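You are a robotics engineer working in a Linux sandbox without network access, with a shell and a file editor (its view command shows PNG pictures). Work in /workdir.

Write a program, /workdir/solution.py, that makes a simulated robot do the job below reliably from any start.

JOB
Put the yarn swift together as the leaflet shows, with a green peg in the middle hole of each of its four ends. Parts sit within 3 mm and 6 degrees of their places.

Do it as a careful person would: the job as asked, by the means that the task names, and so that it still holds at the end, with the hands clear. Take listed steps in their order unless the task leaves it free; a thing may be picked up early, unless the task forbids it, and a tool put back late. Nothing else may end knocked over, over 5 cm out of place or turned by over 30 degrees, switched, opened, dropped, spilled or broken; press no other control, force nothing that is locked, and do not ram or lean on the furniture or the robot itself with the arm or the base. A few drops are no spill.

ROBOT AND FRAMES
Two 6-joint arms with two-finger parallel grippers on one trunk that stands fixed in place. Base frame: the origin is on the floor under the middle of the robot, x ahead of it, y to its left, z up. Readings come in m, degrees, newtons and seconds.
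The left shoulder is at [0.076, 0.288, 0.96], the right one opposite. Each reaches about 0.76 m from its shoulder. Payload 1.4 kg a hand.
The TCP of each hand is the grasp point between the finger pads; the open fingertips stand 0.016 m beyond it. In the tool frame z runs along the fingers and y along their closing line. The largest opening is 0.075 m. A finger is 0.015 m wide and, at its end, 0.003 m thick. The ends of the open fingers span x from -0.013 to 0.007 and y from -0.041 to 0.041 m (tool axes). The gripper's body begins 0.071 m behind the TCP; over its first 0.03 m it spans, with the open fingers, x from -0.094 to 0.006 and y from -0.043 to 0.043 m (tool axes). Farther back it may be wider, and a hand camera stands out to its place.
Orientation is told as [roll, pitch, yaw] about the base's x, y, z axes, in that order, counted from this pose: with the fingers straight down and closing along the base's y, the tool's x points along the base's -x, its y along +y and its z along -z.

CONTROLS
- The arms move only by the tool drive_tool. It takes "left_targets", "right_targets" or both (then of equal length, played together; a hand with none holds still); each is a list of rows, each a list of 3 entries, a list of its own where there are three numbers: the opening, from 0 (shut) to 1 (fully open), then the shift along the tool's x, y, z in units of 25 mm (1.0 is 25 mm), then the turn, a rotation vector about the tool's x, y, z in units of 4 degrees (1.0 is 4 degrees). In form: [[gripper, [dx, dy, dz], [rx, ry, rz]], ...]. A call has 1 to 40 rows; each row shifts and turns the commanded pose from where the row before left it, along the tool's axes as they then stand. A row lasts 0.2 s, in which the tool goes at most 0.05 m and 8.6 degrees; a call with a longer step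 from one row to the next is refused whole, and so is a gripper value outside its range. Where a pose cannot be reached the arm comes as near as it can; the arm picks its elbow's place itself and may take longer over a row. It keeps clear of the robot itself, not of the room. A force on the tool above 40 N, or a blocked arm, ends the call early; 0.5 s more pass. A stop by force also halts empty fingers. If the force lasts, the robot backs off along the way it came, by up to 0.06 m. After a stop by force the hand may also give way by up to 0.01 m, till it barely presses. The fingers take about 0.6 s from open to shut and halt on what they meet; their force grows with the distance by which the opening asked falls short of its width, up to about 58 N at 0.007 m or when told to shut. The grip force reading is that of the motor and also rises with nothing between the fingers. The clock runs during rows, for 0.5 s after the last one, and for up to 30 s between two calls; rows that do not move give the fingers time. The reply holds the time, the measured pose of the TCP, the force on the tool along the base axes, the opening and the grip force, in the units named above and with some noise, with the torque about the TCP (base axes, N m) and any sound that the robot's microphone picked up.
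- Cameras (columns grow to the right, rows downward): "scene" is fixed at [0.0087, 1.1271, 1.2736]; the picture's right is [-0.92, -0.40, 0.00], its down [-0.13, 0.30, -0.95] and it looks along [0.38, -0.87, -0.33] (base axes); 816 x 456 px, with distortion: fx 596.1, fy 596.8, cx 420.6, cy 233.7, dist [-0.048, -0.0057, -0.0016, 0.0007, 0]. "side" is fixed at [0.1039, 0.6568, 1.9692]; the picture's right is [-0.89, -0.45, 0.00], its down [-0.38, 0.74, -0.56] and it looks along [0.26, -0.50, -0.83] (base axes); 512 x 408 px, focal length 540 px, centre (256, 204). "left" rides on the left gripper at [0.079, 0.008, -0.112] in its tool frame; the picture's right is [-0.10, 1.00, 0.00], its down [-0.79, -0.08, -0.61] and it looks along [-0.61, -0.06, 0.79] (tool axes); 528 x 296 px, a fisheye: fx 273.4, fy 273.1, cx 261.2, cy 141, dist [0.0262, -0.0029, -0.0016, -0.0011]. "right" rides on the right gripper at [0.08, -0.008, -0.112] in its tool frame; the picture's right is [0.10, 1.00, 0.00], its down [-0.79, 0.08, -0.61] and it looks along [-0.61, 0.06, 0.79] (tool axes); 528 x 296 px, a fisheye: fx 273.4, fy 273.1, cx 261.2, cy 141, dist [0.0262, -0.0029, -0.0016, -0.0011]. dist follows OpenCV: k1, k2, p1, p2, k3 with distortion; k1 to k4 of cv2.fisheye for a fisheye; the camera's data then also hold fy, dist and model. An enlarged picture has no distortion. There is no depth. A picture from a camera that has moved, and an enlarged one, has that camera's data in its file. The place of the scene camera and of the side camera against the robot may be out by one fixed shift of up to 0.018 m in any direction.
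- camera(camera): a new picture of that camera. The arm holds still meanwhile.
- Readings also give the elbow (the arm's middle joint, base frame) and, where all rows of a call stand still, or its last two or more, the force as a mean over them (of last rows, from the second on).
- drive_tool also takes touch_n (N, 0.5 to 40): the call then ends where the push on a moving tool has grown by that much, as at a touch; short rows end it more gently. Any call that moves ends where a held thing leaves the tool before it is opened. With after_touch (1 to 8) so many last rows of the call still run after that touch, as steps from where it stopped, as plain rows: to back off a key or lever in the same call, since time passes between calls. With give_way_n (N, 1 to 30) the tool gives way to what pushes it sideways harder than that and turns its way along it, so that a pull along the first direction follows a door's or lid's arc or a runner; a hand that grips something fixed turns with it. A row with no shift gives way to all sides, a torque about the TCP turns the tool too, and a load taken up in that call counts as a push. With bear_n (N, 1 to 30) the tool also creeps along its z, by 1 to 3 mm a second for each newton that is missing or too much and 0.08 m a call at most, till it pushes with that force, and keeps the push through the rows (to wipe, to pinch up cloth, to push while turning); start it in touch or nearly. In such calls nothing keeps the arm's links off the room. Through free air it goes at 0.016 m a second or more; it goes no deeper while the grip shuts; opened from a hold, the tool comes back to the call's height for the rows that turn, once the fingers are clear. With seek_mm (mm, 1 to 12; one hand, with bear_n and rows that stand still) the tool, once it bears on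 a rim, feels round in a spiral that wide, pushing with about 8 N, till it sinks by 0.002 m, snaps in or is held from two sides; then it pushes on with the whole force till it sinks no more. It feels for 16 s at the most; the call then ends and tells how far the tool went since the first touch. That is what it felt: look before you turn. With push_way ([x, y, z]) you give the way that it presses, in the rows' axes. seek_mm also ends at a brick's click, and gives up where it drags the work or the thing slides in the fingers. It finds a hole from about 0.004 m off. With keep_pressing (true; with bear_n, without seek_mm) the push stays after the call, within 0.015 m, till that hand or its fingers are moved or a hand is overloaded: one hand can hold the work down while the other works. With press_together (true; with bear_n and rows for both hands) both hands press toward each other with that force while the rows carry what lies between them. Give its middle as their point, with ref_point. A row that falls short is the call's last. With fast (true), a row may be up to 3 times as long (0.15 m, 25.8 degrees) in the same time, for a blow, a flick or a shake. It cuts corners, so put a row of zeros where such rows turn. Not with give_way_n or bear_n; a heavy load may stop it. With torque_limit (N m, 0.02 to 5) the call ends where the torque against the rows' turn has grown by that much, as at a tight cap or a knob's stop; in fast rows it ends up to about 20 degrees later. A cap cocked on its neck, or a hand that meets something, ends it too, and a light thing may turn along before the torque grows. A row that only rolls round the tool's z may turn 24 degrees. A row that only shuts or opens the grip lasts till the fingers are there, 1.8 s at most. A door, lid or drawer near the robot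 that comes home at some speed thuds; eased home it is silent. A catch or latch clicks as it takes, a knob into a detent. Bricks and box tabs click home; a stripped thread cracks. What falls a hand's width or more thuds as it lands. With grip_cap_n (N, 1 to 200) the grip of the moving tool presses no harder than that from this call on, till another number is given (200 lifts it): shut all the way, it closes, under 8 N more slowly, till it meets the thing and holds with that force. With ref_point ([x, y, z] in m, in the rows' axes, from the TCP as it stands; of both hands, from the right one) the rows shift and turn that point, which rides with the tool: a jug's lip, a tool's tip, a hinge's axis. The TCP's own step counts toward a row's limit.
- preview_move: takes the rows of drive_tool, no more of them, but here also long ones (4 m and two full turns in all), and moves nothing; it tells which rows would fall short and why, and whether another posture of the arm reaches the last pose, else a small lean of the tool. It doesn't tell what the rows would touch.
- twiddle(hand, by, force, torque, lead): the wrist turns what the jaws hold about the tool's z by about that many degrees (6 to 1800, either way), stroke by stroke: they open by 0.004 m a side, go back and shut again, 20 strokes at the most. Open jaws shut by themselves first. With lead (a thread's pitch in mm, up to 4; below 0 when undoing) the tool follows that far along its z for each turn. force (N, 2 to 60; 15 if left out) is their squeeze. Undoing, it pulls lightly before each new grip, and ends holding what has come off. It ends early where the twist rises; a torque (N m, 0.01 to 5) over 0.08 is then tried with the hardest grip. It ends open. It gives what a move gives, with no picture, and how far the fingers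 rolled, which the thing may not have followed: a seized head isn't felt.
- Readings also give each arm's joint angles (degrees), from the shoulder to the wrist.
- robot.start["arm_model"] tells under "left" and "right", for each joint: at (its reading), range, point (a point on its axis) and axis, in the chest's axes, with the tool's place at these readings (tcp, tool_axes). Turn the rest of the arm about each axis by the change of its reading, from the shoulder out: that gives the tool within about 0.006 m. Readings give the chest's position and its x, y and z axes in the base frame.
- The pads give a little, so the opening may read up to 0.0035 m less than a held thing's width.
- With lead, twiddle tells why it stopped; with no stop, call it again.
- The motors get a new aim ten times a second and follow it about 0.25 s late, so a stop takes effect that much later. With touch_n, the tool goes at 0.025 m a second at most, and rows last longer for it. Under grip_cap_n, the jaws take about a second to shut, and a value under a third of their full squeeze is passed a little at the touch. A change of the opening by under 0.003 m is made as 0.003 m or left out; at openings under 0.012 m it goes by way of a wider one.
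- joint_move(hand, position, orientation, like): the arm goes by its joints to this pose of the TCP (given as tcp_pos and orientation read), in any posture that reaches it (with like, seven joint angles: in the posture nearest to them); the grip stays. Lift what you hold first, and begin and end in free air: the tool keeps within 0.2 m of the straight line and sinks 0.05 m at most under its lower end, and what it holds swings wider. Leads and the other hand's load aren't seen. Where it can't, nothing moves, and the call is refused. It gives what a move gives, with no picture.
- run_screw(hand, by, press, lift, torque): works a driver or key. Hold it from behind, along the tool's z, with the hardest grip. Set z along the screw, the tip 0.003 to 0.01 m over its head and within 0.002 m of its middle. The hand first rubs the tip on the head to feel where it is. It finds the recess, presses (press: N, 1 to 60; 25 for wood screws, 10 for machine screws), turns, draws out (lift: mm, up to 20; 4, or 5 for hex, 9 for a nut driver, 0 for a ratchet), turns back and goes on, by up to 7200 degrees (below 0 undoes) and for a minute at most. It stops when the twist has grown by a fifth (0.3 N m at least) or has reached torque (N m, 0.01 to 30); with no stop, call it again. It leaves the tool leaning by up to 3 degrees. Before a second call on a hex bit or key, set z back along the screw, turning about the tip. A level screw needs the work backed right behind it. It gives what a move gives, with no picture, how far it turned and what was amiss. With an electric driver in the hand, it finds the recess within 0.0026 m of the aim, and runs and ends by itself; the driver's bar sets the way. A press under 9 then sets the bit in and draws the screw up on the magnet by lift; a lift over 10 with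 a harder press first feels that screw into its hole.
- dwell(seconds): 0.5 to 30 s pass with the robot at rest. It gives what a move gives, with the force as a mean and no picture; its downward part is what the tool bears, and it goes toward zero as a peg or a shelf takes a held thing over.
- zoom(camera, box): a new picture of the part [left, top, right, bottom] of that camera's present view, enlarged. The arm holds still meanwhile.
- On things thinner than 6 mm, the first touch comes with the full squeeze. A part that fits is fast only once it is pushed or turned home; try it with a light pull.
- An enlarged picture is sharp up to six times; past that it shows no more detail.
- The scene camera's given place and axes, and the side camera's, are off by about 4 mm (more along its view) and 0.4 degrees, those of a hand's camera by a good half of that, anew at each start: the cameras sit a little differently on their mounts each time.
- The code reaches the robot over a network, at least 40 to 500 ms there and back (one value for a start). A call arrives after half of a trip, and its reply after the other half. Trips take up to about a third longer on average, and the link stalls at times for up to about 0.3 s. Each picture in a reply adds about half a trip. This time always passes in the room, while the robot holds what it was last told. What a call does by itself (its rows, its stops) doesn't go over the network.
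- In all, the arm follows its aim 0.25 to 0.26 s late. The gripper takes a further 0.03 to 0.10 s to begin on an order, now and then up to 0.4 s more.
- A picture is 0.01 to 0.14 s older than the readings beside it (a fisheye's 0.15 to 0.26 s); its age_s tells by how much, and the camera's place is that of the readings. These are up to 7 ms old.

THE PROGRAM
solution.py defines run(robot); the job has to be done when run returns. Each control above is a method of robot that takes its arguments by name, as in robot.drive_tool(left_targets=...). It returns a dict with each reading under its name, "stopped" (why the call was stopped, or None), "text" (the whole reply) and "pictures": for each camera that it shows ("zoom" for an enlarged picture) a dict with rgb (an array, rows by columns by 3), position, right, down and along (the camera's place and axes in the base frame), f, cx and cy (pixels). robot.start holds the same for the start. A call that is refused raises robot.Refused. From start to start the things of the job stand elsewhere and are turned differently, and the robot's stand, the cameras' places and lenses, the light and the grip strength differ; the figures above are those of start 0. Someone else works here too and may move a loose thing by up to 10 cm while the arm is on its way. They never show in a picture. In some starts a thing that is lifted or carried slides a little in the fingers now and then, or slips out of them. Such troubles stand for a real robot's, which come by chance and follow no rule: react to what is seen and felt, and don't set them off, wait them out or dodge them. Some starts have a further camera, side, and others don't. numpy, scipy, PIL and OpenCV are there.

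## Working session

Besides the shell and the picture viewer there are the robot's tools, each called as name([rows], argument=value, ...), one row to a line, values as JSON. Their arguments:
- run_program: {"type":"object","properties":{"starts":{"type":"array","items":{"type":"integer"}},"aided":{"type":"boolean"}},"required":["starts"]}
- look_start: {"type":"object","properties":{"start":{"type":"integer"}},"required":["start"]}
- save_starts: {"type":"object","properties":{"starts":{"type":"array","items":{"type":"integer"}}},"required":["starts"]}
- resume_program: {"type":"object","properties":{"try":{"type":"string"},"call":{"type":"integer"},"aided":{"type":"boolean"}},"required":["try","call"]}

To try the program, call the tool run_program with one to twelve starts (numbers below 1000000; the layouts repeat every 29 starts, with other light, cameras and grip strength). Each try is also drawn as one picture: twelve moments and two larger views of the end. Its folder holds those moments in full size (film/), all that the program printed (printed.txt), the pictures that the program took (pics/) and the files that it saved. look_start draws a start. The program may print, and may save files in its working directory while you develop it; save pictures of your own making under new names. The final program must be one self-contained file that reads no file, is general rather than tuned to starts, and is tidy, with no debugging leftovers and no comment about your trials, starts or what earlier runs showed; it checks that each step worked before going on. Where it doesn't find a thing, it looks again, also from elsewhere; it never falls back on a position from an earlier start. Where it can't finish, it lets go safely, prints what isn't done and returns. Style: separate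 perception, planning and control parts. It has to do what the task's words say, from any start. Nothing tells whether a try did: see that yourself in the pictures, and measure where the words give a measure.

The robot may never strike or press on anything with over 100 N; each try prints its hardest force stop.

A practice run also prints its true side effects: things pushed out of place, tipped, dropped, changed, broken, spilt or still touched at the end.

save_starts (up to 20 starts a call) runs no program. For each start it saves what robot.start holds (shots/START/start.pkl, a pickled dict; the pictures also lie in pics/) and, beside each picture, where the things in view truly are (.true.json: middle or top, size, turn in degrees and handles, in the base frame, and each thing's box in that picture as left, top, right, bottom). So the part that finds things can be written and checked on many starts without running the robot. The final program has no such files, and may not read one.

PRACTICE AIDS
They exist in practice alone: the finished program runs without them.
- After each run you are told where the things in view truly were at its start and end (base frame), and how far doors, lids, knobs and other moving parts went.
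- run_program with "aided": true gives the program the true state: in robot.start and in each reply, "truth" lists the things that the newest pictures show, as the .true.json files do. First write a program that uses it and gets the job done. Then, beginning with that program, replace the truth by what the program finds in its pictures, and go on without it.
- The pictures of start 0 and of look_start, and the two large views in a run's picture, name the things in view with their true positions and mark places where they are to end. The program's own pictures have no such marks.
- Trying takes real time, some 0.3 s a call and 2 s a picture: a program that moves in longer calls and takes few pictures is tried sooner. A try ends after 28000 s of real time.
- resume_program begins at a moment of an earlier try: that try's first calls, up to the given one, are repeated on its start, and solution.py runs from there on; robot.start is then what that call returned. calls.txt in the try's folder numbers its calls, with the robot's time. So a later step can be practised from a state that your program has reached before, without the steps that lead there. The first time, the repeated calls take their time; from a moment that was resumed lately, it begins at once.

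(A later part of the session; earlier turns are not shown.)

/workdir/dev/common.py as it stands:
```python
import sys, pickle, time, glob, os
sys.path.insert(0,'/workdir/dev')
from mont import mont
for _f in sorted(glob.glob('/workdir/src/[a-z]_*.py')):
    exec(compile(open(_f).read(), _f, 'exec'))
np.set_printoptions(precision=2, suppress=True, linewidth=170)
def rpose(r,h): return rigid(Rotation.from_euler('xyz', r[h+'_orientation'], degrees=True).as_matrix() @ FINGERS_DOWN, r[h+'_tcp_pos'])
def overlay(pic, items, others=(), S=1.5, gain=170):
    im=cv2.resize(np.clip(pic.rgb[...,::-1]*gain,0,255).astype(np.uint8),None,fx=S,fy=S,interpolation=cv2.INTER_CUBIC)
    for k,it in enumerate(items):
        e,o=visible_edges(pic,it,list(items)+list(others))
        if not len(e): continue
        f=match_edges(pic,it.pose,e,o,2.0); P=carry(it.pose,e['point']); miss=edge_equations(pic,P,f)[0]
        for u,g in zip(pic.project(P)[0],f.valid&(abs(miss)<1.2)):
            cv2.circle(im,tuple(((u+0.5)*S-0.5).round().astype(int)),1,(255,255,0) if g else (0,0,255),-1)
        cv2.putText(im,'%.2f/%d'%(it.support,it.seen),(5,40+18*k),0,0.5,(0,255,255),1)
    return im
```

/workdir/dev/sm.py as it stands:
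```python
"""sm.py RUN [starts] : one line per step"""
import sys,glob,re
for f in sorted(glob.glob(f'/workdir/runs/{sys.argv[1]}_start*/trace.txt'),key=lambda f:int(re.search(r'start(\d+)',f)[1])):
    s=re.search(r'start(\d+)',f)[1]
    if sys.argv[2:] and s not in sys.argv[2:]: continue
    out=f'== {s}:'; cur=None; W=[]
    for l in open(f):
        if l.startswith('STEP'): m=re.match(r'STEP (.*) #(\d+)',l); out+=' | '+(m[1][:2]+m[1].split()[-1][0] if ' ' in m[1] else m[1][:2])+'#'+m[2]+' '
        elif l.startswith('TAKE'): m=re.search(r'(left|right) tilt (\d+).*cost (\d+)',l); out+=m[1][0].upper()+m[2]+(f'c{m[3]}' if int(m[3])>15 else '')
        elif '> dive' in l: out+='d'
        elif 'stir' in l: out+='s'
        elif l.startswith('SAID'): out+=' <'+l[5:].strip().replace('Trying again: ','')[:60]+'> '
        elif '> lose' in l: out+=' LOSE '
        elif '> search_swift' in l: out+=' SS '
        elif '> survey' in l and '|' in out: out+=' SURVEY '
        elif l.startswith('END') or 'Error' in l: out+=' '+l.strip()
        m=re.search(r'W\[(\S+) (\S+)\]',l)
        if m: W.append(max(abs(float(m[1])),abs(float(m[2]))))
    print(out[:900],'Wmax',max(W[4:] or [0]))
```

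```bash
cd /workdir; cat src/c_planning.py
```

```text
# ======================================================================================
# Planning
# ======================================================================================

SIDES = {"left": 1, "right": -1}
PEG_HOLE = HOLE_OFFSETS[1]
DISC_SEAT = (BAR_HEIGHT + DISC_HEIGHT) / 2
ARM_SEAT = BAR_HEIGHT + DISC_HEIGHT
CLASH = 100.0           # the cost from which on a plan may touch something on its way
FITTING_ROOM = 10.0     # the margin that an arm needs to move finely
SHIFTING_COST = 15.0    # what it takes to be worth moving the base before building on it


@dataclass
class Grip:
    """A way to hold a part."""
    tool: np.ndarray    # the tool's pose in the part's frame
    width: float
    opening: float      # of the fingers on the way to the part and away from it
    depth: float        # how far the fingertips reach down past the part's top
    spins: tuple        # the turns about its axis that leave the part the same
    cost: float
    fine: bool = True   # whether the part can be fitted in this grip, and not only be shifted


@dataclass
class Transfer:
    """How one hand takes a part, turned by spin about its axis, and sets it down again."""
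    arm: ArmModel
    grip: Grip
    spin: float
    seat_spin: float
    cost: float


@dataclass
class Drag:
    """How one hand draws a part over the table with its shut fingertips."""
    arm: ArmModel
    tool: np.ndarray    # the tool's pose, from the part's place along the room's axes
    way: np.ndarray


def on_fingertips(tool):
    """The tool's pose, shifted so that the lowest corner of the fingertips is at the origin."""
    z, rear, front, _ = FINGER_SECTIONS[0]
    return shift(*-min(carry(tool, [(rear, 0, z), (front, 0, z)]), key=lambda corner: corner[2])) @ tool


def grip_at(x, tip_height, tilt):
    """The tool pose whose lowest fingertip corner is at this height."""
    return shift(x, 0, tip_height + on_fingertips(pointing(tilt))[2, 3]) @ pointing(tilt)


def grips_for(shape):
    """The grips that suit a part."""
    around = tuple(range(0, 360, 15))
    if shape is DISC:
        return [Grip(grip_at(-0.012 * np.sin(np.radians(tilt)) - 0.002, -0.0035, tilt), 2 * DISC_RADIUS, 0.066,
                     0.01, around, (tilt / 12)**2, fine=tilt < 30) for tilt in (5, 15, 22, 28, 35, 42, 47)]
    if shape is SEATED_PEG:
        return [Grip(grip_at(0.0, PEG_LENGTH - depth, tilt), 2 * PEG_RADIUS, 0.04, depth, around,
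                     ((tilt - 15) / 10)**2 + 100 * (0.05 - depth))
                for tilt in (10, 20, 28, 35, 42) for depth in (0.05, 0.03)]
    if shape is PEG:    # lying; fingers that lean toward the tenon can stand it up
        return [Grip(inverse(LYING) @ grip_at(0.065, -0.0055, tilt), 2 * PEG_RADIUS, 0.036, 0.014,
                     tuple(range(0, 360, 10)), abs(tilt + 32) / 10, fine=tilt < -20)
                for tilt in (-32, -25, -10, 5, 20, 35)]
    return [Grip(grip_at(-offset, -0.0045, tilt), BAR_WIDTH, 0.052, 0.014, (0, 180),
                 ((tilt - 15) / 9)**2 + 700 * (offset - 0.048))
            for tilt in (5, 15, 25, 35) for offset in (0.048, 0.065)]


def reach_cost(margin, room=0.0):
    return np.where(margin > 2, np.maximum(38 - margin, 0)**2 / 30 + CLASH * (margin < room), np.inf)


def crowding_cost(tool, opening, things):
    """The cost of having the hand close to things; beyond CLASH if it would touch them."""
    fingers, body = (carry(tool, points) for points in gripper_points(opening))
    boards, others = ([item for item in things if (item.shape is BOARD) == flat] for flat in (True, False))
    floor = min(fingers[:, 2].min() - TABLE, nearest_gap(fingers, boards), body[:, 2].min() - TABLE, nearest_gap(body, boards))
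    gap = min(nearest_gap(fingers, others), nearest_gap(body, others) - 0.005, 10 * floor)
    return 2000 * max(0.0, 0.012 - gap) if gap > 0 else CLASH - 5000 * gap


def crossing_cost(side, tool):
    """The cost of reaching over toward the other arm where that one rests; beyond CLASH if they would meet."""
    other = next(other for other in SIDES if other != side)
    across = SIDES[other] * tool[1, 3]
    if across < 0.1:
        return 0.0
    gap = balls_gap(arm_balls(side, np.array([tool, raised(tool, 0.1)])), arm_balls(other, rest_pose(other)[None]))
    return 100 * (across - 0.1) + CLASH * (gap < 0.02)


def spin_costs(arm, poses, grip, room):
    """For each spin, what it costs the arm to have the tool at a part in all these poses; and the first tool pose."""
    tools = np.array([[pose @ turn("z", spin) @ grip.tool for spin in grip.spins] for pose in poses])
    costs = reach_cost(np.minimum(arm.margin(tools), arm.margin(raised(tools, 0.05))).min(axis=0), room)
    costs = costs + 0.02 * abs(arm.read_joints(tools[0])[0][:, 5])
    costs[tools[0, :, 2, 3] - abs(tools[0, :, 2, 1]) * grip.opening < TABLE] = np.inf
    return costs, tools[0]


def best_spin(arm, poses, grip, things, room=0.0):
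    """The cheapest way to have the tool at a part in the first pose, and go on to the others: cost and spin."""
    costs, tools = spin_costs(arm, poses, grip, room)
    best = (np.inf, 0.0)
    for k in np.argsort(costs):
        if costs[k] < best[0]:
            cost = costs[k] + crowding_cost(tools[k], grip.opening, things) + crossing_cost(arm.side, tools[k])
            best = min(best, (cost, grip.spins[k]))
    return best


def ways_to_take(arms, item, things, fitting=True):
    """The beginnings of transfers: for each hand and grip, the easiest way to take the item."""
    takes = []
    for arm, grip in itertools.product(arms, [grip for grip in grips_for(item.shape) if grip.fine or not fitting]):
        cost, spin = best_spin(arm, [item.pose], grip, things)
        takes.append(Transfer(arm, grip, spin, spin, cost + grip.cost))
    return takes


def plan_transfer(takes, seats, things, fitting=True):
    """The easiest way to end one of these transfers at the first seat and go on to the others, or None."""
    best, limit = None, 2 * CLASH
    for take in takes:
        if take.cost < limit and (take.grip.fine or not fitting):
            cost, spin = best_spin(take.arm, seats, take.grip, things, FITTING_ROOM * fitting)
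            if take.cost + cost < limit:
                best = replace(take, seat_spin=spin, cost=take.cost + cost)
                limit = best.cost
    return best


def stances(arm, seat, grip, things, heights):
    """The easy ways to have the tool at a seated peg: cost, spin, and the room the arm takes at these heights over it."""
    return [(cost + crowding_cost(tool, grip.opening, things), spin,
             arm_balls(arm.side, np.array([raised(tool, height) for height in heights])))
            for spin, cost, tool in zip(grip.spins, *spin_costs(arm, [seat], grip, FITTING_ROOM)) if cost < CLASH]


def plan_steadied(arms, takes, seat, handle, things):
    """The easiest way to end one of these transfers at a seat while the other hand holds the handle, a seated peg.

    Returns the transfer, whose cost includes that of the hold, and the hold; or None.
    """
    best, limit = None, CLASH
    for worker, helper in itertools.permutations(arms):
        puts = [(replace(take, seat_spin=spin, cost=take.cost + cost), balls)
                for take in takes if take.arm is worker and take.grip.fine and take.cost < CLASH
                for cost, spin, balls in stances(worker, seat, take.grip, things, (0.0, 0.06, 0.12))]
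        holds = [(Transfer(helper, grip, spin, spin, 0.5 * (cost + grip.cost)), balls)
                 for grip in grips_for(SEATED_PEG) if puts
                 for cost, spin, balls in stances(helper, handle.pose, grip, things, (0.0, 0.09))]
        for (put, its_balls), (hold, other_balls) in itertools.product(puts, holds):
            if put.cost + hold.cost < limit:
                gap = balls_gap(its_balls, other_balls)
                cost = put.cost + hold.cost + 1000 * max(0.0, 0.04 - gap)
                if gap > 0.012 and cost < limit:
                    best, limit = (replace(put, cost=cost), hold), cost
    return best


def plan_pegs(arms, scene, pegs, seats):
    """The order in which these pegs best go to the seats, of which the first and the last two share an arm.

    The first two pegs go into different arms, so that each can be held while its arm gets the other one;
    the first is also held while the second goes in.
    """
    @functools.cache
    def cost(seat, filled):
        peg, seated = scene.things[pegs[len(filled)]], {k: Item(SEATED_PEG, seats[k]) for k in filled}
        handle = seated.pop(seat ^ 1 if seat ^ 1 in filled else min(filled, default=None), None)
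        things = scene.besides(*pegs[:len(filled) + 1]) + list(seated.values())
        takes = ways_to_take(arms, peg, things)
        if handle:
            plans = plan_steadied(arms, takes, seats[seat], handle, things)
            return plans[0].cost if plans else 3 * CLASH
        transfer = plan_transfer(takes, [seats[seat]], things)
        return transfer.cost if transfer else 3 * CLASH

    return min((order for order in itertools.permutations(range(4)) if order[0] ^ 1 != order[1]),
               key=lambda order: sum(cost(seat, frozenset(order[:k])) for k, seat in enumerate(order)))


def table_points(scene, inset, step):
    """Points that are surely well on the table: those within the span of the two boards."""
    rim = np.concatenate([carry(board.pose, board.shape.edges["point"]) for board in scene.boards()])
    span = cv2.convexHull(rim[:, :2].astype(np.float32))
    return [(x, y) for x in np.arange(0.3, 0.66, step) for y in np.arange(-0.27, 0.28, step)
            if cv2.pointPolygonTest(span, (x, y), True) > inset]


def plan_relay(arms, scene, name, takes, seats):
    """A place from which the part can be taken for fitting, and the one of the transfers that gets it there; or None."""
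    item, things = scene.things[name], scene.besides(name)
    points = item.shape.edges["point"][::3]
    middle = shift(*np.mean(item.shape.bounds(), axis=0))
    attitude = (LYING if item.shape.colour == GREEN else np.eye(4)) @ inverse(middle)
    yaws, rest = range(0, 360, 360 if item.shape is DISC else 45), TABLE - carry(attitude, points)[:, 2].min()
    places = [level(x, y, rest, yaw) @ attitude for x, y in table_points(scene, 0.05, 0.04) for yaw in yaws]
    places = [place for place in places if nearest_gap(carry(place, points) * (1, 1, 0) + (TABLE + 0.003) * UP, things) > 0.02]
    if item.shape is PEG and lean_of(item.pose) > 86:
        places += [swayed((item.pose @ middle)[:3, 3], np.radians([0, 0, 0, 0, 0, yaw])) @ item.pose for yaw in yaws[1:]]
    onward = [plan_transfer(ways_to_take(arms, replace(item, pose=place), things), seats, things) for place in places]
    best = (2 * CLASH, None)
    for cost, k in sorted((plan.cost, k) for k, plan in enumerate(onward) if plan and plan.cost < CLASH):
        transfer = cost < best[0] and plan_transfer(takes, [places[k]], things, fitting=False)
        if transfer and cost + transfer.cost < best[0]:
            best = cost + transfer.cost, (places[k], transfer)
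    return best[1]


def plan_drag(arms, scene, name):
    """How to draw a flat part that is too far off for a grip nearer to an arm, or None."""
    item, things = scene.things[name], scene.besides(name)
    arm = min(arms, key=lambda arm: np.linalg.norm(item.place - ARM_ROOT[arm.side]))
    away = (item.place - ARM_ROOT[arm.side]) * (1, 1, 0)
    bearing = np.degrees(np.arctan2(away[1], away[0]))
    rim = carry(raised(item.pose, 0.002), item.shape.edges["point"][::3])
    ways = []
    for aside in (0, 20, -20, 40, -40, 60, -60):
        steps = -np.arange(0.005, 0.13, 0.005)[:, None] * turn("z", bearing + aside)[:3, 0]
        ways += list(itertools.takewhile(lambda way: nearest_gap(rim + way, things) > 0.002, steps))[2:][::-3]

    def cost(tool, way):
        tools = [shift(*item.place + share * way) @ tool for share in (0, 1)]
        return sum(reach_cost(arm.margin(raised(pose, 0.02))) + crowding_cost(pose, 0.0, things) for pose in tools)

    for way in sorted(ways, key=lambda way: np.linalg.norm(away + way) + 0.1 * np.linalg.norm(way)):
        touch = shift(*0.012 * unit(way)) @ level(0, 0, rim[:, 2].max() - 0.002 - item.place[2], bearing)
        tool = min((touch @ on_fingertips(pointing(tilt) @ turn("z", spin))
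                    for tilt in range(40, 70, 4) for spin in (-90, -75, -60, 60, 75, 90)), key=lambda tool: cost(tool, way))
        if cost(tool, way) < CLASH:
            return Drag(arm, tool, way)
    return None


def footprint():
    """Points around the crossed feet."""
    bar = np.array([(x, y * BAR_WIDTH, 0) for x in np.linspace(-0.5, 0.5, 13) * FOOT_LENGTH for y in (-0.5, 0.5)])
    return np.r_[bar, carry(turn("z", 90), bar)]


def site_costs(sites, bar_arm, peg_arm, boards, loose):
    """What it would cost to build the swift with its base at each of these poses."""
    def cheapest(arm, seats, shape, spins):
        margins = [(arm.margin(raised(seats @ turn("z", spin) @ grip.tool, 0.04)), grip.cost)
                   for grip in grips_for(shape) for spin in spins]
        return np.min([np.minimum(reach_cost(margin), CLASH - margin) + cost for margin, cost in margins], axis=0)

    costs = sum(2 * cheapest(bar_arm, sites @ level(0, 0, ARM_SEAT, yaw), FOOT, (0, 180)) for yaw in (0, 90))
    for yaw in range(0, 360, 90):
        holes = (sites @ turn("z", yaw) @ shift(PEG_HOLE, 0, ARM_SEAT + BAR_HEIGHT / 2))[:, :3, 3]
        away = holes - ARM_ROOT[peg_arm.side]
        seats = np.tile(np.eye(4), (len(sites), 1, 1))
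        seats[:, :3, 3] = holes
        seats[:, :3, :3] = Rotation.from_rotvec(np.outer(np.arctan2(away[:, 1], away[:, 0]), UP)).as_matrix()
        costs = costs + cheapest(peg_arm, seats, SEATED_PEG, (0,))
    feet = (footprint() @ sites[:, :3, :3].transpose(0, 2, 1) + sites[:, None, :3, 3]).reshape(-1, 3)
    gaps = [np.ones(len(feet))]
    for item in boards + loose:
        feet[:, 2] = item.place[2] - 0.002 * (item.shape is BOARD)
        gaps.append(item.shape.distance(carry(inverse(item.pose), feet)) - 0.02 * (item.shape is DISC))
    gap = np.min(gaps, axis=0).reshape(len(sites), -1).min(axis=1)
    return costs + np.where(gap > 0.012, 1000 * np.maximum(0.03 - gap, 0), np.inf)


def plan_site(arms, scene):
    """Where to bring the base, between the boards, so that it suits both arms; None if it may stay."""
    base, boards = scene.things["base"], scene.boards()
    loose = [item for item in scene.besides("base", *BOARDS) if not item.held]
    bar_arm, peg_arm = sorted(arms, key=lambda arm: -SIDES[arm.side] * scene.things["lower arm"].place[1])
    sites = np.array([level(x, y, TABLE + BAR_HEIGHT / 2, yaw) for yaw in range(0, 180, 15)
                      for x, y in table_points(scene, carry(turn("z", yaw), footprint())[:, 0].max() - 0.005, 0.015)])
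    costs = site_costs(np.r_[base.pose[None], sites], bar_arm, peg_arm, boards, loose)
    outside = np.linalg.norm(sites[:, :3, 3] - base.place, axis=1).min() > 0.02
    best, takes = (costs[0] + CLASH * outside, None), ways_to_take(arms, base, scene.besides("base"))
    for k in np.argsort(costs[1:])[:40]:
        if costs[k + 1] + SHIFTING_COST < best[0]:
            transfer = plan_transfer(takes, [sites[k]], scene.besides("base"))
            if transfer:
                best = min(best, (costs[k + 1] + SHIFTING_COST + 0.2 * transfer.cost, k), key=lambda pair: pair[0])
    return None if best[1] is None else sites[best[1]]


def rest_pose(side):
    return level(0.24, 0.34 * SIDES[side], TABLE + 0.28) @ pointing(10)


def overview(arm, point, swing=0.0):
    """A tool pose from which the hand's camera has the surroundings of the point in clear view."""
    away = np.subtract(point[:2], ARM_ROOT[arm.side][:2])
    target = level(*point[:2], TABLE + 0.04, np.degrees(np.arctan2(away[1], away[0])) + swing)
    poses = np.array([target @ pointing(tilt) @ turn("y", -sight) @ shift(z=-distance) @ turn("y", sight)
                      @ shift(*-CAMERA_PLACE) for distance in (0.45, 0.4, 0.35) for sight in (17, 11)
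                      for tilt in (25, 20, 30, 15, 10, 38)])
    poses = poses[poses[:, 2, 3] > TABLE + 0.19]
    return poses[np.argmax(np.minimum(arm.margin(poses), 11))]


def blend(side, start, end, shares):
    """Poses on the straight line between two, turning as the joints would."""
    first, last = joints_of(side, np.array([start, end]))[0]
    poses = [forward(side, first + share * (last - first)) for share in shares]
    return [rigid(pose[:3, :3], start[:3, 3] + share * (end - start)[:3, 3]) for pose, share in zip(poses, shares)]


def plan_route(arm, start, goal, opening, load, things):
    """Waypoints to the goal: straight if the way is free, else as little higher as needed."""
    points = np.concatenate([*gripper_points(opening), load])

    def gap(poses):
        return nearest_gap(np.concatenate([carry(pose, points) for pose in poses]), things)

    needed = min(0.018, 0.9 * gap([start]), 0.9 * gap([goal]))
    for lift in np.arange(0.0, 0.2, 0.02):
        height = min(start[2, 3], goal[2, 3]) + lift
        first, last = (raised(pose, max(0.0, height - pose[2, 3])) for pose in (start, goal))
        if gap(blend(arm.side, first, last, np.linspace(0, 1, 25))) >= needed:
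            break
    return [first, last, goal]
```

```bash
cd /workdir; cat src/a_geometry.py
```

```text
"""Builds the yarn swift: base, cross foot, bearing disc, two arms, four pegs.

Every part is located by fitting its edge model to a hand camera's picture. The part in
the hand and the place where it belongs are measured in the same picture, so the arm's own
errors drop out. Lengths are in metres, angles in degrees unless a name says otherwise.
"""
import contextlib
import copy
import functools
import itertools
from dataclasses import dataclass, field, replace

import cv2
import numpy as np
from scipy.linalg import block_diag
from scipy.spatial.distance import cdist
from scipy.spatial.transform import Rotation

# ======================================================================================
# Geometry
# ======================================================================================

UP = np.array([0.0, 0.0, 1.0])
FINGERS_DOWN = np.diag([-1.0, 1.0, -1.0])


def rigid(rotation=np.eye(3), position=(0.0, 0.0, 0.0)):
    pose = np.eye(4)
    pose[:3, :3], pose[:3, 3] = rotation, position
    return pose


def inverse(pose):
    return np.linalg.inv(pose)


def carry(pose, points):
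    """The points, given in the pose's frame, in the frame that the pose is given in."""
    return np.asarray(points, float) @ pose[:3, :3].T + pose[:3, 3]


def shift(x=0.0, y=0.0, z=0.0):
    return rigid(position=(x, y, z))


def turn(axis, degrees):
    vector = np.zeros(3)
    vector["xyz".index(axis)] = np.radians(degrees)
    return rigid(cv2.Rodrigues(vector)[0])


def twist(vector):
    """The pose made of a shift (first three entries) and a rotation vector in radians."""
    return rigid(cv2.Rodrigues(np.asarray(vector[3:], float))[0], vector[:3])


def untwist(pose):
    return np.r_[pose[:3, 3], Rotation.from_matrix(pose[:3, :3]).as_rotvec()]


def swayed(pivot, vector):
    """The motion that shifts the pivot and turns about it, along the room's axes."""
    return shift(*pivot) @ twist(vector) @ shift(*-pivot)


def sway_between(first, second):
    return np.r_[second[:3, 3] - first[:3, 3], untwist(second @ inverse(first))[3:]]


def level(x, y, z, yaw=0.0):
    return shift(x, y, z) @ turn("z", yaw)


def raised(pose, height):
    return shift(z=height) @ pose


def pointing(tilt):
    """A tool frame whose fingers lean from straight down toward +x by tilt."""
    return turn("y", -tilt) @ rigid(FINGERS_DOWN)


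def yaw_of(pose):
    return np.degrees(np.arctan2(pose[1, 0], pose[0, 0]))


def lean_of(pose):
    """The angle between the pose's z axis and the vertical, either way up."""
    return np.degrees(np.arccos(min(1.0, abs(pose[2, 2]))))


def wrap(angle, period=360.0):
    return (angle + period / 2) % period - period / 2


def unit(vectors):
    vectors = np.asarray(vectors, float)
    return vectors / (np.linalg.norm(vectors, axis=-1, keepdims=True) + 1e-12)


def apart(first, second):
    """Distance and angle between two poses."""
    step = untwist(inverse(first) @ second)
    return np.linalg.norm(step[:3]), np.degrees(np.linalg.norm(step[3:]))


def spread(xy, z, lean, yaw):
    """Standard deviations of a pose, from millimetres and degrees."""
    return np.r_[np.r_[np.ones(2) * xy, z] / 1000, np.radians(np.r_[np.ones(2) * lean, yaw])]


# ======================================================================================
# The robot
# ======================================================================================

ARM_ROOT = {"left": np.array([0.06, 0.3, 0.96]), "right": np.array([0.06, -0.3, 0.96])}
SHOULDER_OUT, UPPER_ARM, FOREARM, WRIST_DROP = 0.02, 0.264, (0.245, 0.06), 0.074
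TCP_FROM_WRIST = np.array([-0.044, 0.0, -0.1662])
CAMERA_PLACE = np.array([0.079, 0.0, -0.112])   # in the tool frame
JOINT_RANGE = np.array([[-140, 140], [-48, 118], [16, 175], [-88, 88], [-88, 88], [-118, 118]])
JOINT_STIFFNESS = np.array([160, 160, 160, 30, 30, 30])     # newton metres a radian
JOINT_PLAY = np.array([0.08, 0.33, 0.13, 0.1, 0.12, 0.06])  # by which friction makes a joint trail its aim
FULL_OPENING = 0.075


def links(side, joints):
    """The poses of forearm, wrist and tool at these joint angles: swing, shoulder, elbow, pitch, roll, twist."""
    swing, shoulder, elbow, pitch, roll, spin = joints
    forearm = (level(*ARM_ROOT[side], swing) @ shift(SHOULDER_OUT) @ turn("y", shoulder)
               @ shift(z=UPPER_ARM) @ turn("y", elbow - 90))
    wrist = forearm @ shift(FOREARM[0], 0, FOREARM[1]) @ turn("y", pitch - 90) @ shift(z=-WRIST_DROP)
    return forearm, wrist, wrist @ turn("x", roll) @ turn("z", spin) @ rigid(FINGERS_DOWN, TCP_FROM_WRIST)


def forward(side, joints):
    return links(side, joints)[-1]


def joints_of(side, poses):
    """Joint angles for one or many tool poses, and how far each is from a stretched arm."""
    hand = poses[..., :3, :3] @ FINGERS_DOWN
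    wrist = poses[..., :3, 3] - hand @ TCP_FROM_WRIST - ARM_ROOT[side]
    swing = np.arctan2(wrist[..., 1], wrist[..., 0])
    c, s = np.cos(swing), np.sin(swing)
    outward = c[..., None] * hand[..., 0, :] + s[..., None] * hand[..., 1, :]
    across = c[..., None] * hand[..., 1, :] - s[..., None] * hand[..., 0, :]
    slope = np.arctan2(outward[..., 2], hand[..., 2, 2])
    roll = np.arcsin(np.clip(-across[..., 2], -1, 1))
    spin = np.arctan2(across[..., 0], across[..., 1])
    out = np.hypot(wrist[..., 0], wrist[..., 1]) - SHOULDER_OUT + WRIST_DROP * np.sin(slope)
    up = wrist[..., 2] + WRIST_DROP * np.cos(slope)
    span, forearm = np.hypot(out, up), np.hypot(*FOREARM)
    bend = np.arccos(np.clip((span**2 - UPPER_ARM**2 - forearm**2) / (2 * UPPER_ARM * forearm), -1, 1))
    shoulder = np.arctan2(out, up) - np.arctan2(forearm * np.sin(bend), UPPER_ARM + forearm * np.cos(bend))
    elbow = bend + np.arctan2(FOREARM[1], FOREARM[0])
    joints = np.stack([swing, shoulder, elbow, np.pi + slope - shoulder - elbow, roll, spin], axis=-1)
    return np.degrees(joints), UPPER_ARM + forearm - span


# Balls that enclose the forearm, the wrist and the hand, in their frames: x, y, z and radius in millimetres.
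ARM_BALLS = [[(0, 0, 60, 88), (90, 0, 65, 50), (165, 0, 68, 42), (250, 0, 60, 52)],
             [(0, 0, 14, 40), (73, 0, 9, 42)],
             [(-44, 0, -140, 40), (-70, 40, -85, 35), (-70, -40, -85, 35), (-5, 0, -15, 45), (75, 0, -115, 25)]]


def arm_balls(side, poses):
    """Centres and radii of balls that enclose an arm with its tool at each of these poses."""
    return np.concatenate([np.c_[carry(link, balls[:, :3]), balls[:, 3]]
                           for joints in joints_of(side, poses)[0]
                           for link, balls in zip(links(side, joints), (np.array(part) / 1000 for part in ARM_BALLS))])


def balls_gap(first, second):
    return (cdist(first[:, :3], second[:, :3]) - first[:, 3:] - second[:, 3]).min()


class ArmModel:
    """An arm's kinematics and its errors (degrees and millimetres), as far as its camera has revealed them.

    Joint offsets and shifts of tool and base last; a small sway of the tool comes and goes with the posture.
    """
    OFFSETS, TOOL, BASE, SWAY = slice(0, 6), slice(6, 9), slice(9, 12), slice(12, 18)

    def __init__(self, side):
        self.side, self.errors = side, np.zeros(18)

    def _parts(self, errors):
        sway = twist(errors[self.SWAY] * spread(1, 1, 1, 1))
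        return errors[self.OFFSETS], shift(*errors[self.TOOL] / 1000), sway[:3, :3], sway[:3, 3] + errors[self.BASE] / 1000

    def true_pose(self, read, change=0.0):
        offsets, tool, rotation, displacement = self._parts(self.errors + change)
        pose = forward(self.side, joints_of(self.side, read)[0] + offsets) @ tool
        return rigid(rotation @ pose[:3, :3], pose[:3, 3] + displacement)

    def read_joints(self, poses):
        offsets, tool, rotation, displacement = self._parts(self.errors)
        poses = np.array(poses)
        poses[..., :3, :3], poses[..., :3, 3] = rotation.T @ poses[..., :3, :3], poses[..., :3, 3] - displacement
        joints, slack = joints_of(self.side, poses @ inverse(tool))
        return joints - offsets, slack

    def read_pose(self, pose):
        return forward(self.side, self.read_joints(pose)[0])

    def joint_errors(self, read):
        """By how much the true joint angles differ from their readings at this pose."""
        return joints_of(self.side, self.true_pose(read))[0] - joints_of(self.side, read)[0]

    def margin(self, poses):
        """The room left at each pose, true or as read: degrees to a joint's stop, or millimetres of stretch."""
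        joints, slack = (np.array(both) for both in zip(self.read_joints(poses), joints_of(self.side, poses)))
        room = np.minimum(joints - JOINT_RANGE[:, 0], JOINT_RANGE[:, 1] - joints)
        return np.minimum(room.min(axis=-1), 1000 * slack).min(axis=0)

    def sensitivity(self, read):
        """How the tool's true pose changes with each of the errors."""
        pose, steps = self.true_pose(read), np.eye(len(self.errors))
        return np.array([sway_between(pose, self.true_pose(read, 0.01 * step)) / 0.01 for step in steps]).T


# A finger's cross-sections along the tool's z: (z, rear x, front x, thickness).
FINGER_SECTIONS = [(0.016, -0.013, 0.005, 0.003), (0.0, -0.022, 0.006, 0.007),
                   (-0.02, -0.036, 0.006, 0.014), (-0.058, -0.08, 0.006, 0.029),
                   (-0.075, -0.094, 0.006, 0.029)]
PALM = ((-0.094, -0.048, -0.2), (0.006, 0.048, -0.064))


def corners(low, high):
    return np.array(list(itertools.product(*zip(low, high))), float)


def gripper_hulls(opening):
    """Convex pieces of the gripper in the tool frame, each as its corner points."""
    hulls = [corners(*PALM)]
    for sign in (-1, 1):
        rings = [[(x, sign * (opening / 2 + y), z) for x in (rear, front) for y in (0, thick)]
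                 for z, rear, front, thick in FINGER_SECTIONS]
        hulls += [np.array(a + b) for a, b in zip(rings, rings[1:])]
    return hulls


def gripper_points(opening):
    """Points on the fingers, and on the palm, wrist and camera, in the tool frame."""
    z, rear, front, thick = np.array(FINGER_SECTIONS[::-1]).T
    fingers = [(x, sign * (opening / 2 + y), height)
               for height in np.arange(0.016, -0.07, -0.006) for sign in (-1, 1)
               for x in np.linspace(np.interp(height, z, rear), np.interp(height, z, front), 5)
               for y in (0, np.interp(height, z, thick))]
    palm = itertools.product(np.linspace(-0.094, 0.006, 7), np.linspace(-0.048, 0.048, 7),
                             np.linspace(-0.27, -0.064, 10))
    camera = itertools.product(np.linspace(0.02, 0.096, 6), (-0.022, 0, 0.022), (-0.128, -0.112, -0.096))
    return np.array(fingers), np.array(list(palm) + list(camera))


# ======================================================================================
# The parts
# ======================================================================================

TABLE = 0.74
BAR_WIDTH, BAR_HEIGHT, NOTCH_WIDTH, NOTCH_BEVEL = 0.034, 0.018, 0.0346, 0.0015
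FOOT_LENGTH, ARM_LENGTH = 0.24, 0.32
BORE_RADIUS, HOLE_RADIUS, HOLE_OFFSETS = 0.0053, 0.005, (0.07, 0.105, 0.14)
PIN_RADIUS, PIN_TOP, PIN_BEVEL = 0.005, 0.051, 0.002
DISC_RADIUS, DISC_HEIGHT, DISC_BEVEL = 0.024, 0.012, 0.001
PEG_RADIUS, PEG_LENGTH, TENON_RADIUS, TENON_LENGTH = 0.0079, 0.085, 0.0048, 0.017
BOARD_SIZE, RAIL_TOP, SOCKET_TOP = (0.33, 0.25, 0.006), 0.014, 0.024

WOOD, DARK, GREEN, SHADED, WHITE, SLATE, STEEL = range(7)
EDGE = np.dtype([("point", float, 3), ("tangent", float, 3), ("face", float, 3),
                 ("other_face", float, 3), ("colour", int), ("hole", bool), ("kind", int)])


def edge_samples(points, tangents, face, other_face, colour, hole=False):
    """Points along an edge between two faces; edges between like faces are of one kind."""
    samples = np.zeros(len(points), EDGE)
    for name, value in zip(EDGE.names, (points, tangents, face, other_face, colour, hole)):
        samples[name] = value
    samples["kind"] = hash((colour, *np.round(np.r_[samples["face"][0], samples["other_face"][0]], 2)))
    return samples


def straight_edge(start, end, face, other_face, colour, spacing=0.002):
    start, run = np.asarray(start, float), np.subtract(end, start)
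    count = max(1, round(np.linalg.norm(run) / spacing))
    shares = (np.arange(count)[:, None] + 0.5) / count
    return edge_samples(start + shares * run, unit(run), face, other_face, colour)


def round_edge(centre, radius, face, other_face, colour, hole=False):
    """A circle about z; each of its two faces is given as (radial, axial) normal."""
    count = int(np.clip(radius / (0.00015 if colour in (GREEN, SHADED) else 0.00025), 20, 72))
    angles = (np.arange(count) + 0.5) * 2 * np.pi / count
    radial = np.c_[np.cos(angles), np.sin(angles), 0 * angles]
    normals = [unit(out * radial + up * UP) for out, up in (face, other_face)]
    return edge_samples(centre + radius * radial, np.cross(UP, radial), *normals, colour, hole)


def hole_rims(x, radius, bottom, top, colour):
    return [round_edge((x, 0, z), radius, (0, way), (-1, 0), colour, hole=True)
            for z, way in ((bottom, -1), (top, 1))]


@dataclass(eq=False)
class Shape:
    """Sharp edges, and the solids (boxes, and cylinders about z) that a part is made of."""
    colour: int
    edges: np.ndarray
    boxes: list = field(default_factory=list)        # (low corner, high corner)
    cylinders: list = field(default_factory=list)    # (radius, bottom, top, colour)

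    def bounds(self):
        return self.edges["point"].min(axis=0), self.edges["point"].max(axis=0)

    def outline(self, eye):
        """The edges, with the lines at which the cylinders curve out of sight."""
        pieces, distance = [self.edges], np.hypot(eye[0], eye[1])
        toward = unit([eye[0], eye[1], 0.0])
        for (radius, bottom, top, colour), sign in itertools.product(self.cylinders, (-1, 1)):
            if distance > radius:
                share = radius / distance
                out = share * toward + sign * np.sqrt(1 - share**2) * np.cross(UP, toward)
                pieces.append(straight_edge(radius * out + bottom * UP, radius * out + top * UP,
                                            unit(out + 0.2 * toward), unit(out - 0.2 * toward),
                                            colour, spacing=0.001))
        return np.concatenate(pieces)

    def distance(self, points):
        """How far each point is from the part; below zero inside it."""
        gaps = [np.maximum(low - points, points - high) for low, high in self.boxes]
        gaps += [np.c_[np.hypot(points[:, 0], points[:, 1]) - radius,
                       np.maximum(bottom - points[:, 2], points[:, 2] - top)]
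                 for radius, bottom, top, _ in self.cylinders]
        return np.min([np.linalg.norm(np.maximum(gap, 0), axis=1) + np.minimum(gap.max(axis=1), 0)
                       for gap in gaps], axis=0)

    def hides(self, points, eye):
        """Whether the sight line from each point to the eye passes through the part."""
        rays = eye - points
        rays[abs(rays) < 1e-9] = 1e-9
        hidden = np.zeros(len(points), bool)
        for low, high in self.boxes:
            a, b = (low - points) / rays, (high - points) / rays
            enter, leave = np.minimum(a, b).max(axis=1), np.maximum(a, b).min(axis=1)
            hidden |= (leave > np.maximum(enter, 0)) & (enter < 1)
        for radius, bottom, top, _ in self.cylinders:
            square = (rays[:, :2]**2).sum(axis=1)
            middle = -(points[:, :2] * rays[:, :2]).sum(axis=1) / square
            half = middle**2 - ((points[:, :2]**2).sum(axis=1) - radius**2) / square
            root = np.sqrt(np.maximum(half, 0))
            a, b = (bottom - points[:, 2]) / rays[:, 2], (top - points[:, 2]) / rays[:, 2]
            enter = np.maximum(middle - root, np.minimum(a, b))
            leave = np.minimum(middle + root, np.maximum(a, b))
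            hidden |= (half > 0) & (leave > np.maximum(enter, 0)) & (enter < 1)
        return hidden


def bar_shape(length, colour, notch_up, holes=(), pin=False):
    """A bar along x with a half-lap notch; the origin is the middle of the notch's floor."""
    w, h, n, b = BAR_WIDTH / 2, BAR_HEIGHT / 2, NOTCH_WIDTH / 2, NOTCH_BEVEL
    way, end = (1 if notch_up else -1), length / 2
    half = [(end, -h), (end, h), (n + b, h), (n, h - b), (n, 0)]
    profile = np.array([(x, 0, way * z) for x, z in half + [(-x, z) for x, z in half[::-1]]])
    runs = np.roll(profile, -1, axis=0) - profile
    normals = way * unit(np.cross((0, 1, 0), runs))
    edges, side = [], np.array([0, w, 0])
    for i, (point, run, normal) in enumerate(zip(profile, runs, normals)):
        edges += [straight_edge(point + s * side, point + run + s * side, normal, (0, s, 0), colour)
                  for s in (-1, 1)]
        if point[2] != 0:
            edges.append(straight_edge(point - side, point + side, normals[i - 1], normal, colour))
    for x in holes:
        edges += hole_rims(x, HOLE_RADIUS, -h, h, colour) + hole_rims(-x, HOLE_RADIUS, -h, h, colour)
    cylinders = []
    if pin:
        cylinders = [(PIN_RADIUS, 0.0, PIN_TOP - PIN_BEVEL, STEEL)]
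        edges += [round_edge((0, 0, PIN_TOP - PIN_BEVEL), PIN_RADIUS, (1, 1), (1, 0), STEEL),
                  round_edge((0, 0, PIN_TOP), PIN_RADIUS - PIN_BEVEL, (0, 1), (1, 1), STEEL)]
    else:
        edges += hole_rims(0.0, BORE_RADIUS, *sorted((0.0, -way * h)), colour)
    blocks = [(-end, end, -h, 0), (n + b, end, 0, h), (-end, -n - b, 0, h),
              (n, n + b, 0, h - b), (-n - b, -n, 0, h - b)]
    boxes = [(np.array([x0, -w, min(way * z0, way * z1)]), np.array([x1, w, max(way * z0, way * z1)]))
             for x0, x1, z0, z1 in blocks]
    return Shape(colour, np.concatenate(edges), boxes, cylinders)


def disc_shape():
    """The bearing disc about z; the origin is its middle."""
    h, b, edges = DISC_HEIGHT / 2, DISC_BEVEL, []
    for way in (-1, 1):
        edges += [round_edge((0, 0, way * h), DISC_RADIUS - b, (0, way), (1, way), WHITE),
                  round_edge((0, 0, way * (h - b)), DISC_RADIUS, (1, way), (1, 0), WHITE),
                  round_edge((0, 0, way * (h - b)), BORE_RADIUS, (0, way), (-1, 0), WHITE, hole=True)]
    return Shape(WHITE, np.concatenate(edges), cylinders=[(DISC_RADIUS, b - h, h - b, WHITE)])


def peg_shape(tenon):
    """A peg along z; the origin is the middle of its shoulder, with the tenon below."""
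    b, tip, top = 0.001, 0.0015, SHADED if tenon else GREEN     # a peg in the hand has its top in the shade
    edges = [round_edge((0, 0, PEG_LENGTH), PEG_RADIUS - b, (0, 1), (1, 1), top),
             round_edge((0, 0, PEG_LENGTH - b), PEG_RADIUS, (1, 1), (1, 0), top),
             round_edge((0, 0, 0), PEG_RADIUS, (0, -1), (1, 0), GREEN)]
    cylinders = [(PEG_RADIUS, 0.0, PEG_LENGTH - b, GREEN)]
    if tenon:
        edges += [round_edge((0, 0, tip - TENON_LENGTH), TENON_RADIUS, (1, -1), (1, 0), WOOD),
                  round_edge((0, 0, -TENON_LENGTH), TENON_RADIUS - tip, (0, -1), (1, -1), WOOD)]
        cylinders.append((TENON_RADIUS, tip - TENON_LENGTH, 0.0, WOOD))
    return Shape(GREEN, np.concatenate(edges), cylinders=cylinders)


def board_shape():
    """The slate-coloured top of a parts board; the origin is its middle."""
    x, y = BOARD_SIZE[0] / 2, BOARD_SIZE[1] / 2
    ring = np.array([(x, y, 0), (-x, y, 0), (-x, -y, 0), (x, -y, 0)])
    edges = [straight_edge(a, b, UP, unit(0.1 * unit(a + b) - UP), SLATE, spacing=0.005)
             for a, b in zip(ring, np.roll(ring, -1, axis=0))]
    return Shape(SLATE, np.concatenate(edges), [(np.array([-x, -y, -BOARD_SIZE[2]]), np.array([x, y, -0.001]))])


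BASE = bar_shape(FOOT_LENGTH, DARK, True, pin=True)
FOOT = bar_shape(FOOT_LENGTH, DARK, False)
LOWER_ARM = bar_shape(ARM_LENGTH, WOOD, True, HOLE_OFFSETS)
UPPER_ARM_BAR = bar_shape(ARM_LENGTH, WOOD, False, HOLE_OFFSETS)
DISC, BOARD = disc_shape(), board_shape()
PEG, SEATED_PEG = peg_shape(tenon=True), peg_shape(tenon=False)
LYING = turn("y", 90)   # lays a peg on its side, with its top toward +x
SOCKET = Shape(SLATE, SEATED_PEG.edges, cylinders=[(0.01, BOARD_SIZE[2] - SOCKET_TOP, 0.0, SLATE)])
HAND = Shape(SLATE, SEATED_PEG.edges, [np.array(box) for box in (
    PALM, ((0.0, -0.022, -0.128), (0.096, 0.022, -0.096)), ((-0.04, -0.02, -0.064), (0.006, 0.02, 0.016)))])
PEGS_SWEEP = Shape(GREEN, SEATED_PEG.edges, cylinders=[(HOLE_OFFSETS[1] + PEG_RADIUS, 0.0, PEG_LENGTH, GREEN)])
```

```bash
cd /workdir; python3 dev/sm.py 049 | cut -c1-220 | head -70; cat dev/t74.py; cat dev/bench_lib.py; cat dev/bench2.py; cat dev/resume.py
```

```text
== 60: | ba#12 L15 | crf#31 L15d | di#71 R22c26d | loa#109 L15ds | upa#138 L15d | fop#166 L28 | fip#203 R42c32L35 | sep#260 R20L20 | thp#310 R28L20 <The yarn swift is together.>  END real 1081s cpu 83s calls 372 Wmax 5.0
== 65: | ba#12 R25 | crf#32 L15dss | di#71 R15c21d | loa#100 L15dss | upa#136 L15d | fip#164 R28 | thp#204 R42L10 LOSE  SURVEY L58c126 <the left hand was stopped (stopped in row 7 (left hand): the> L58c123 LOSE  <the thi
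== 76: | ba#12 L15 | crf#31 L15d | di#71 R15c21d | loa#102 L15d | upa#130 L15d | thp#164 R28 | sep#200 R42c17L42 | fop#255 R20L20 | fip#311 R20L20 <The yarn swift is together.>  END real 966s cpu 95s calls 363 Wmax 6.0
== 87: | ba#15 L25 | crf#44 L25d | di#84 R28c61d | loa#119 L25 <the swift is not where it was.>  SS  <Not finished: could not find the swift.>  END real 364s cpu 36s calls 160 Wmax 6.0
== 88: | ba#15 L15 | crf#37 L15d | di#64 R15c20d | loa#99 L15ds | upa#134 L15d | thp#164 R20 | sep#200 R28L42 | fop#258 R20L20 | fip#314 R20L35 <The yarn swift is together.>  END real 1147s cpu 83s calls 372 Wmax 6.0
== 89: | ba#12 L15 | crf#35 L15d | di#72 R22c28d | loa#104 L15ds | upa#137 L15 <the left hand was stopped (stopped in row 12 (left hand): th>  LOSE L15d | thp#182 L28 | sep#221 R42c33L35 | fip#302 R20L20 | fop#356 R28L20
== 90: | ba#15 L15 | crf#37 L15ds | di#80  LOSE R42L15c20d | loa#133 L15d | upa#166 L25d | thp#198 R28 | sep#230 R42c29L42 | fop#303 R20L20 | fip#363 R20L28 <The yarn swift is together.>  END real 1405s cpu 115s calls 46
== 91: | ba#21 R25 LOSE  <the base is not where it was.> R15 | crf#51 L35d | di#79  LOSE R47c26R22c21d | loa#135 L25dss | upa#169 L35d | thp#203 R35 | sep#245 R35L20 | fop#309 R42c18L42 | fip#363 R20L20 <The yarn swift i
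== 92: | ba#21 R15 | crf#40 L15d | di#68  LOSE  <Not finished: the disc is out of reach.>  END real 159s cpu 19s calls 72 Wmax 10.0
== 93: | ba#12 L15 LOSE  <the base is not where it was.> L15 | crf#38 L15ds | di#77 R28c32d | loa#112 L15ds | upa#148 L15d | thp#180 R28 | fop#226 R42c21L42 | sep#277 R20L20 | fip#333 R20L20 <The yarn swift is together.>
== 94: | ba#15 R25 | crf#41 L15d | di#70 R15c21d | loa#99 L15ds | upa#138 L15d | thp#164 R28 | sep#204 R42L20 | fip#255 R20L20 | fop#309 R10L20 <The yarn swift is together.>  END real 999s cpu 96s calls 361 Wmax 8.0
== 95: | crf#12 L15d | di#42 R15c20d | loa#73 L15ds | upa#110 L15 <the left hand was stopped (stopped in row 7 (left hand): the>  LOSE L15d | sep#149 R20 | thp#185 R28L42 | fop#236 R20L20 | fip#286 R20L20 <The yarn swift
"""feasibility of pressing the hub (any lean) while the right hand fits a peg at each bearing"""
from common import *
arms={s:ArmModel(s) for s in SIDES}
tipc=np.array([(x,y,0.016) for x in (-0.013,0.005) for y in (-0.003,0.003)])
ORI=[]
for az in range(0,360,20):
  for lean in (15,28,40,50,60):
    for spin in range(0,360,30):
        T=turn('z',az)@turn('y',-lean)@turn('z',spin)@rigid(FINGERS_DOWN)
        c=carry(T,tipc); T=shift(*-c[c[:,2].argmin()])@T
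        f,b=(carry(T,p) for p in gripper_points(0.0))
        if b[:,2].min()>0.015: ORI.append((az,lean,spin,T))
TT=np.array([o[3] for o in ORI]); print(len(ORI))
for hub in ((0.36,0.02),(0.42,0.03),(0.42,-0.04),(0.5,-0.03)):
  H=np.array([*hub,0.788]); row=[]
  for a in range(-180,180,15):
    d=np.array([np.cos(np.radians(a)),np.sin(np.radians(a)),0]); seat=shift(*H+0.105*d)
    seated=[Item(SEATED_PEG,shift(*H+0.105*np.array([np.cos(np.radians(a+k)),np.sin(np.radians(a+k)),0]))) for k in (90,180,270)]
    tools=shift(*H-0.011*d)@TT
    ok=np.minimum(arms['left'].margin(tools),arms['left'].margin(raised(tools,0.04)))>10
    idx=[k for k in np.flatnonzero(ok) if crowding_cost(tools[k],0.0,seated)<10]
    hb=[arm_balls('left',tools[k][None]) for k in idx]
    best=(-1,)
    for grip in grips_for(SEATED_PEG):
        for cost,spin,balls in stances(arms['right'],seat,grip,seated,(0.0,0.06,0.12)):
            if cost>25: continue
            for k,b in zip(idx,hb):
                g=balls_gap(balls,b)
                if g>best[0]: best=(g,lean_of(grip.tool),*ORI[k][:3])
    row.append('%d:%.0f'%(a,1000*best[0]))
  print(hub,' '.join(row),flush=True)

# ---- bench
import random as _rnd
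def _true():
    T = _STATE["last"].get("truth") or []
    b = [t for t in T if t["name"].endswith("base")]
    if not b: return None
    o = np.array(b[0]["centre"])
    arms = [t for t in T if t["name"].endswith("swift arm")]
    pegs = sorted([t for t in T if "yarn peg" in t["name"] and np.linalg.norm((t["centre"] - o)[:2]) < 0.2], key=lambda t: np.arctan2(*(t["centre"] - o)[1::-1]))
    return o, arms, pegs
def _ts():
    s = _true()
    if not s: return "-"
    o, arms, pegs = s
    return "b%d,%d " % tuple(np.round(o[:2] * 1000)) + " ".join("a%d/%d" % (t["yaw"], min(t["tilt"], 180 - t["tilt"])) for t in arms) + " " + " ".join("p%d/%d" % (round(t["centre"][2] * 1000) - 822, t["yaw"]) for t in pegs)
def _tilt(self):
    out = ""
    for n in ARMS:
        z = self.scene.things[n].pose
        out += " %s[%.2f %.2f]" % (n[:2], np.degrees(np.arcsin(z[2, 0])), np.degrees(np.arcsin(z[2, 1])))
    return out
def _say(self, what):
    h = self.hand
    _p("BENCH %-10s #%d z%.1f F%s" % (what, _STATE["call"], 1000 * h.read[2, 3], _f(_STATE["last"].get(h.side + "_force", []), 0)), _tilt(self), "|", _ts())
def _shaken(before):
    s = _true()
    return not s or len(s[2]) < len(before[2]) or any(abs(wrap(min(s[2], key=lambda u: np.linalg.norm(np.subtract(u["centre"], t["centre"])))["yaw"] - t["yaw"])) > 8 for t in before[2])
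def bench(self):
    name = "second peg"
    handle = next(s for s in self.steps if s.name == name)
    hand = self.hand
    grip = [g for g in grips_for(SEATED_PEG) if abs(lean_of(g.tool) - 42) < 1]
    grip = min(grip, key=lambda g: apart(self.scene.things[name].pose @ g.tool, hand.pose)[0])
    _p("BENCH depth", grip.depth)
    plan = Transfer(hand.arm, grip, 0.0, 0.0, 0.0)
    for cycle in range(14):
        self.reach_for(name, plan)
        want = 0.002 * (-1)**cycle
        for _ in range(6):
            off = (inverse(self.scene.things[name].pose @ grip.tool) @ hand.pose)[1, 3]
            if abs(off - want) < 0.0005: break
            hand.nudge(self.scene.things[name].pose @ grip.tool @ shift(y=want)); self.look()
        _say(self, "off%.1f" % (1000 * off))
        before, item, t = _true(), self.scene.things[name], _STATE["t"]
        load = Load(name, plan, inverse(hand.pose) @ item.pose, item.pose)
        hand.order = 0.0
        rows = [[0.0, [0, 0, 0], [0, 0, 0]]]
        if cycle < 8:
            hand._note(hand.robot.drive_tool(left_targets=rows, grip_cap_n=3)); _say(self, "slow %.1f w%.1f g%.1f" % (_STATE["t"] - t, hand.opening * 1000, _STATE["last"]["left_grasp_force"]))
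        hand._note(hand.robot.drive_tool(left_targets=rows, grip_cap_n=200)); _say(self, "shut %.1f w%.1f g%.1f" % (_STATE["t"] - t, hand.opening * 1000, _STATE["last"]["left_grasp_force"]))
        self.load = load; self.scene.built.pop(name); self.scene.things[name] = replace(item, shape=PEG)
        self.look(); _say(self, "held")
        if _shaken(before): return print("RATTLE at grip", cycle)
        low = hand.pose
        for _ in range(3):
            hand.nudge(raised(low, 0.003), pace=0.002)
            self.look(); _say(self, "lifted")
            if hand.pose[2, 3] - low[2, 3] > 0.002: break
        before = _true()
        self.leave_in_place(handle)
        self.look(); _say(self, "left")
        if _shaken(before): return print("RATTLE at release", cycle)
Builder.build = bench
Builder.withdraw = lambda self: None
"""resume.py RUNFOLDER CALL : builds solution.py so that it goes on from the state after that call of the run (a step's start, or the call before a look)"""
import sys, pickle, base64, subprocess
L=pickle.load(open(f'/workdir/runs/{sys.argv[1]}/rec.pkl','rb'))['looks']; n=int(sys.argv[2])
subprocess.run('/workdir/build.sh')
open('/workdir/solution.py','a').write('_RESUME = %r\n'%base64.b64encode(L[-n] if -n in L else L[n+1]).decode())
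```

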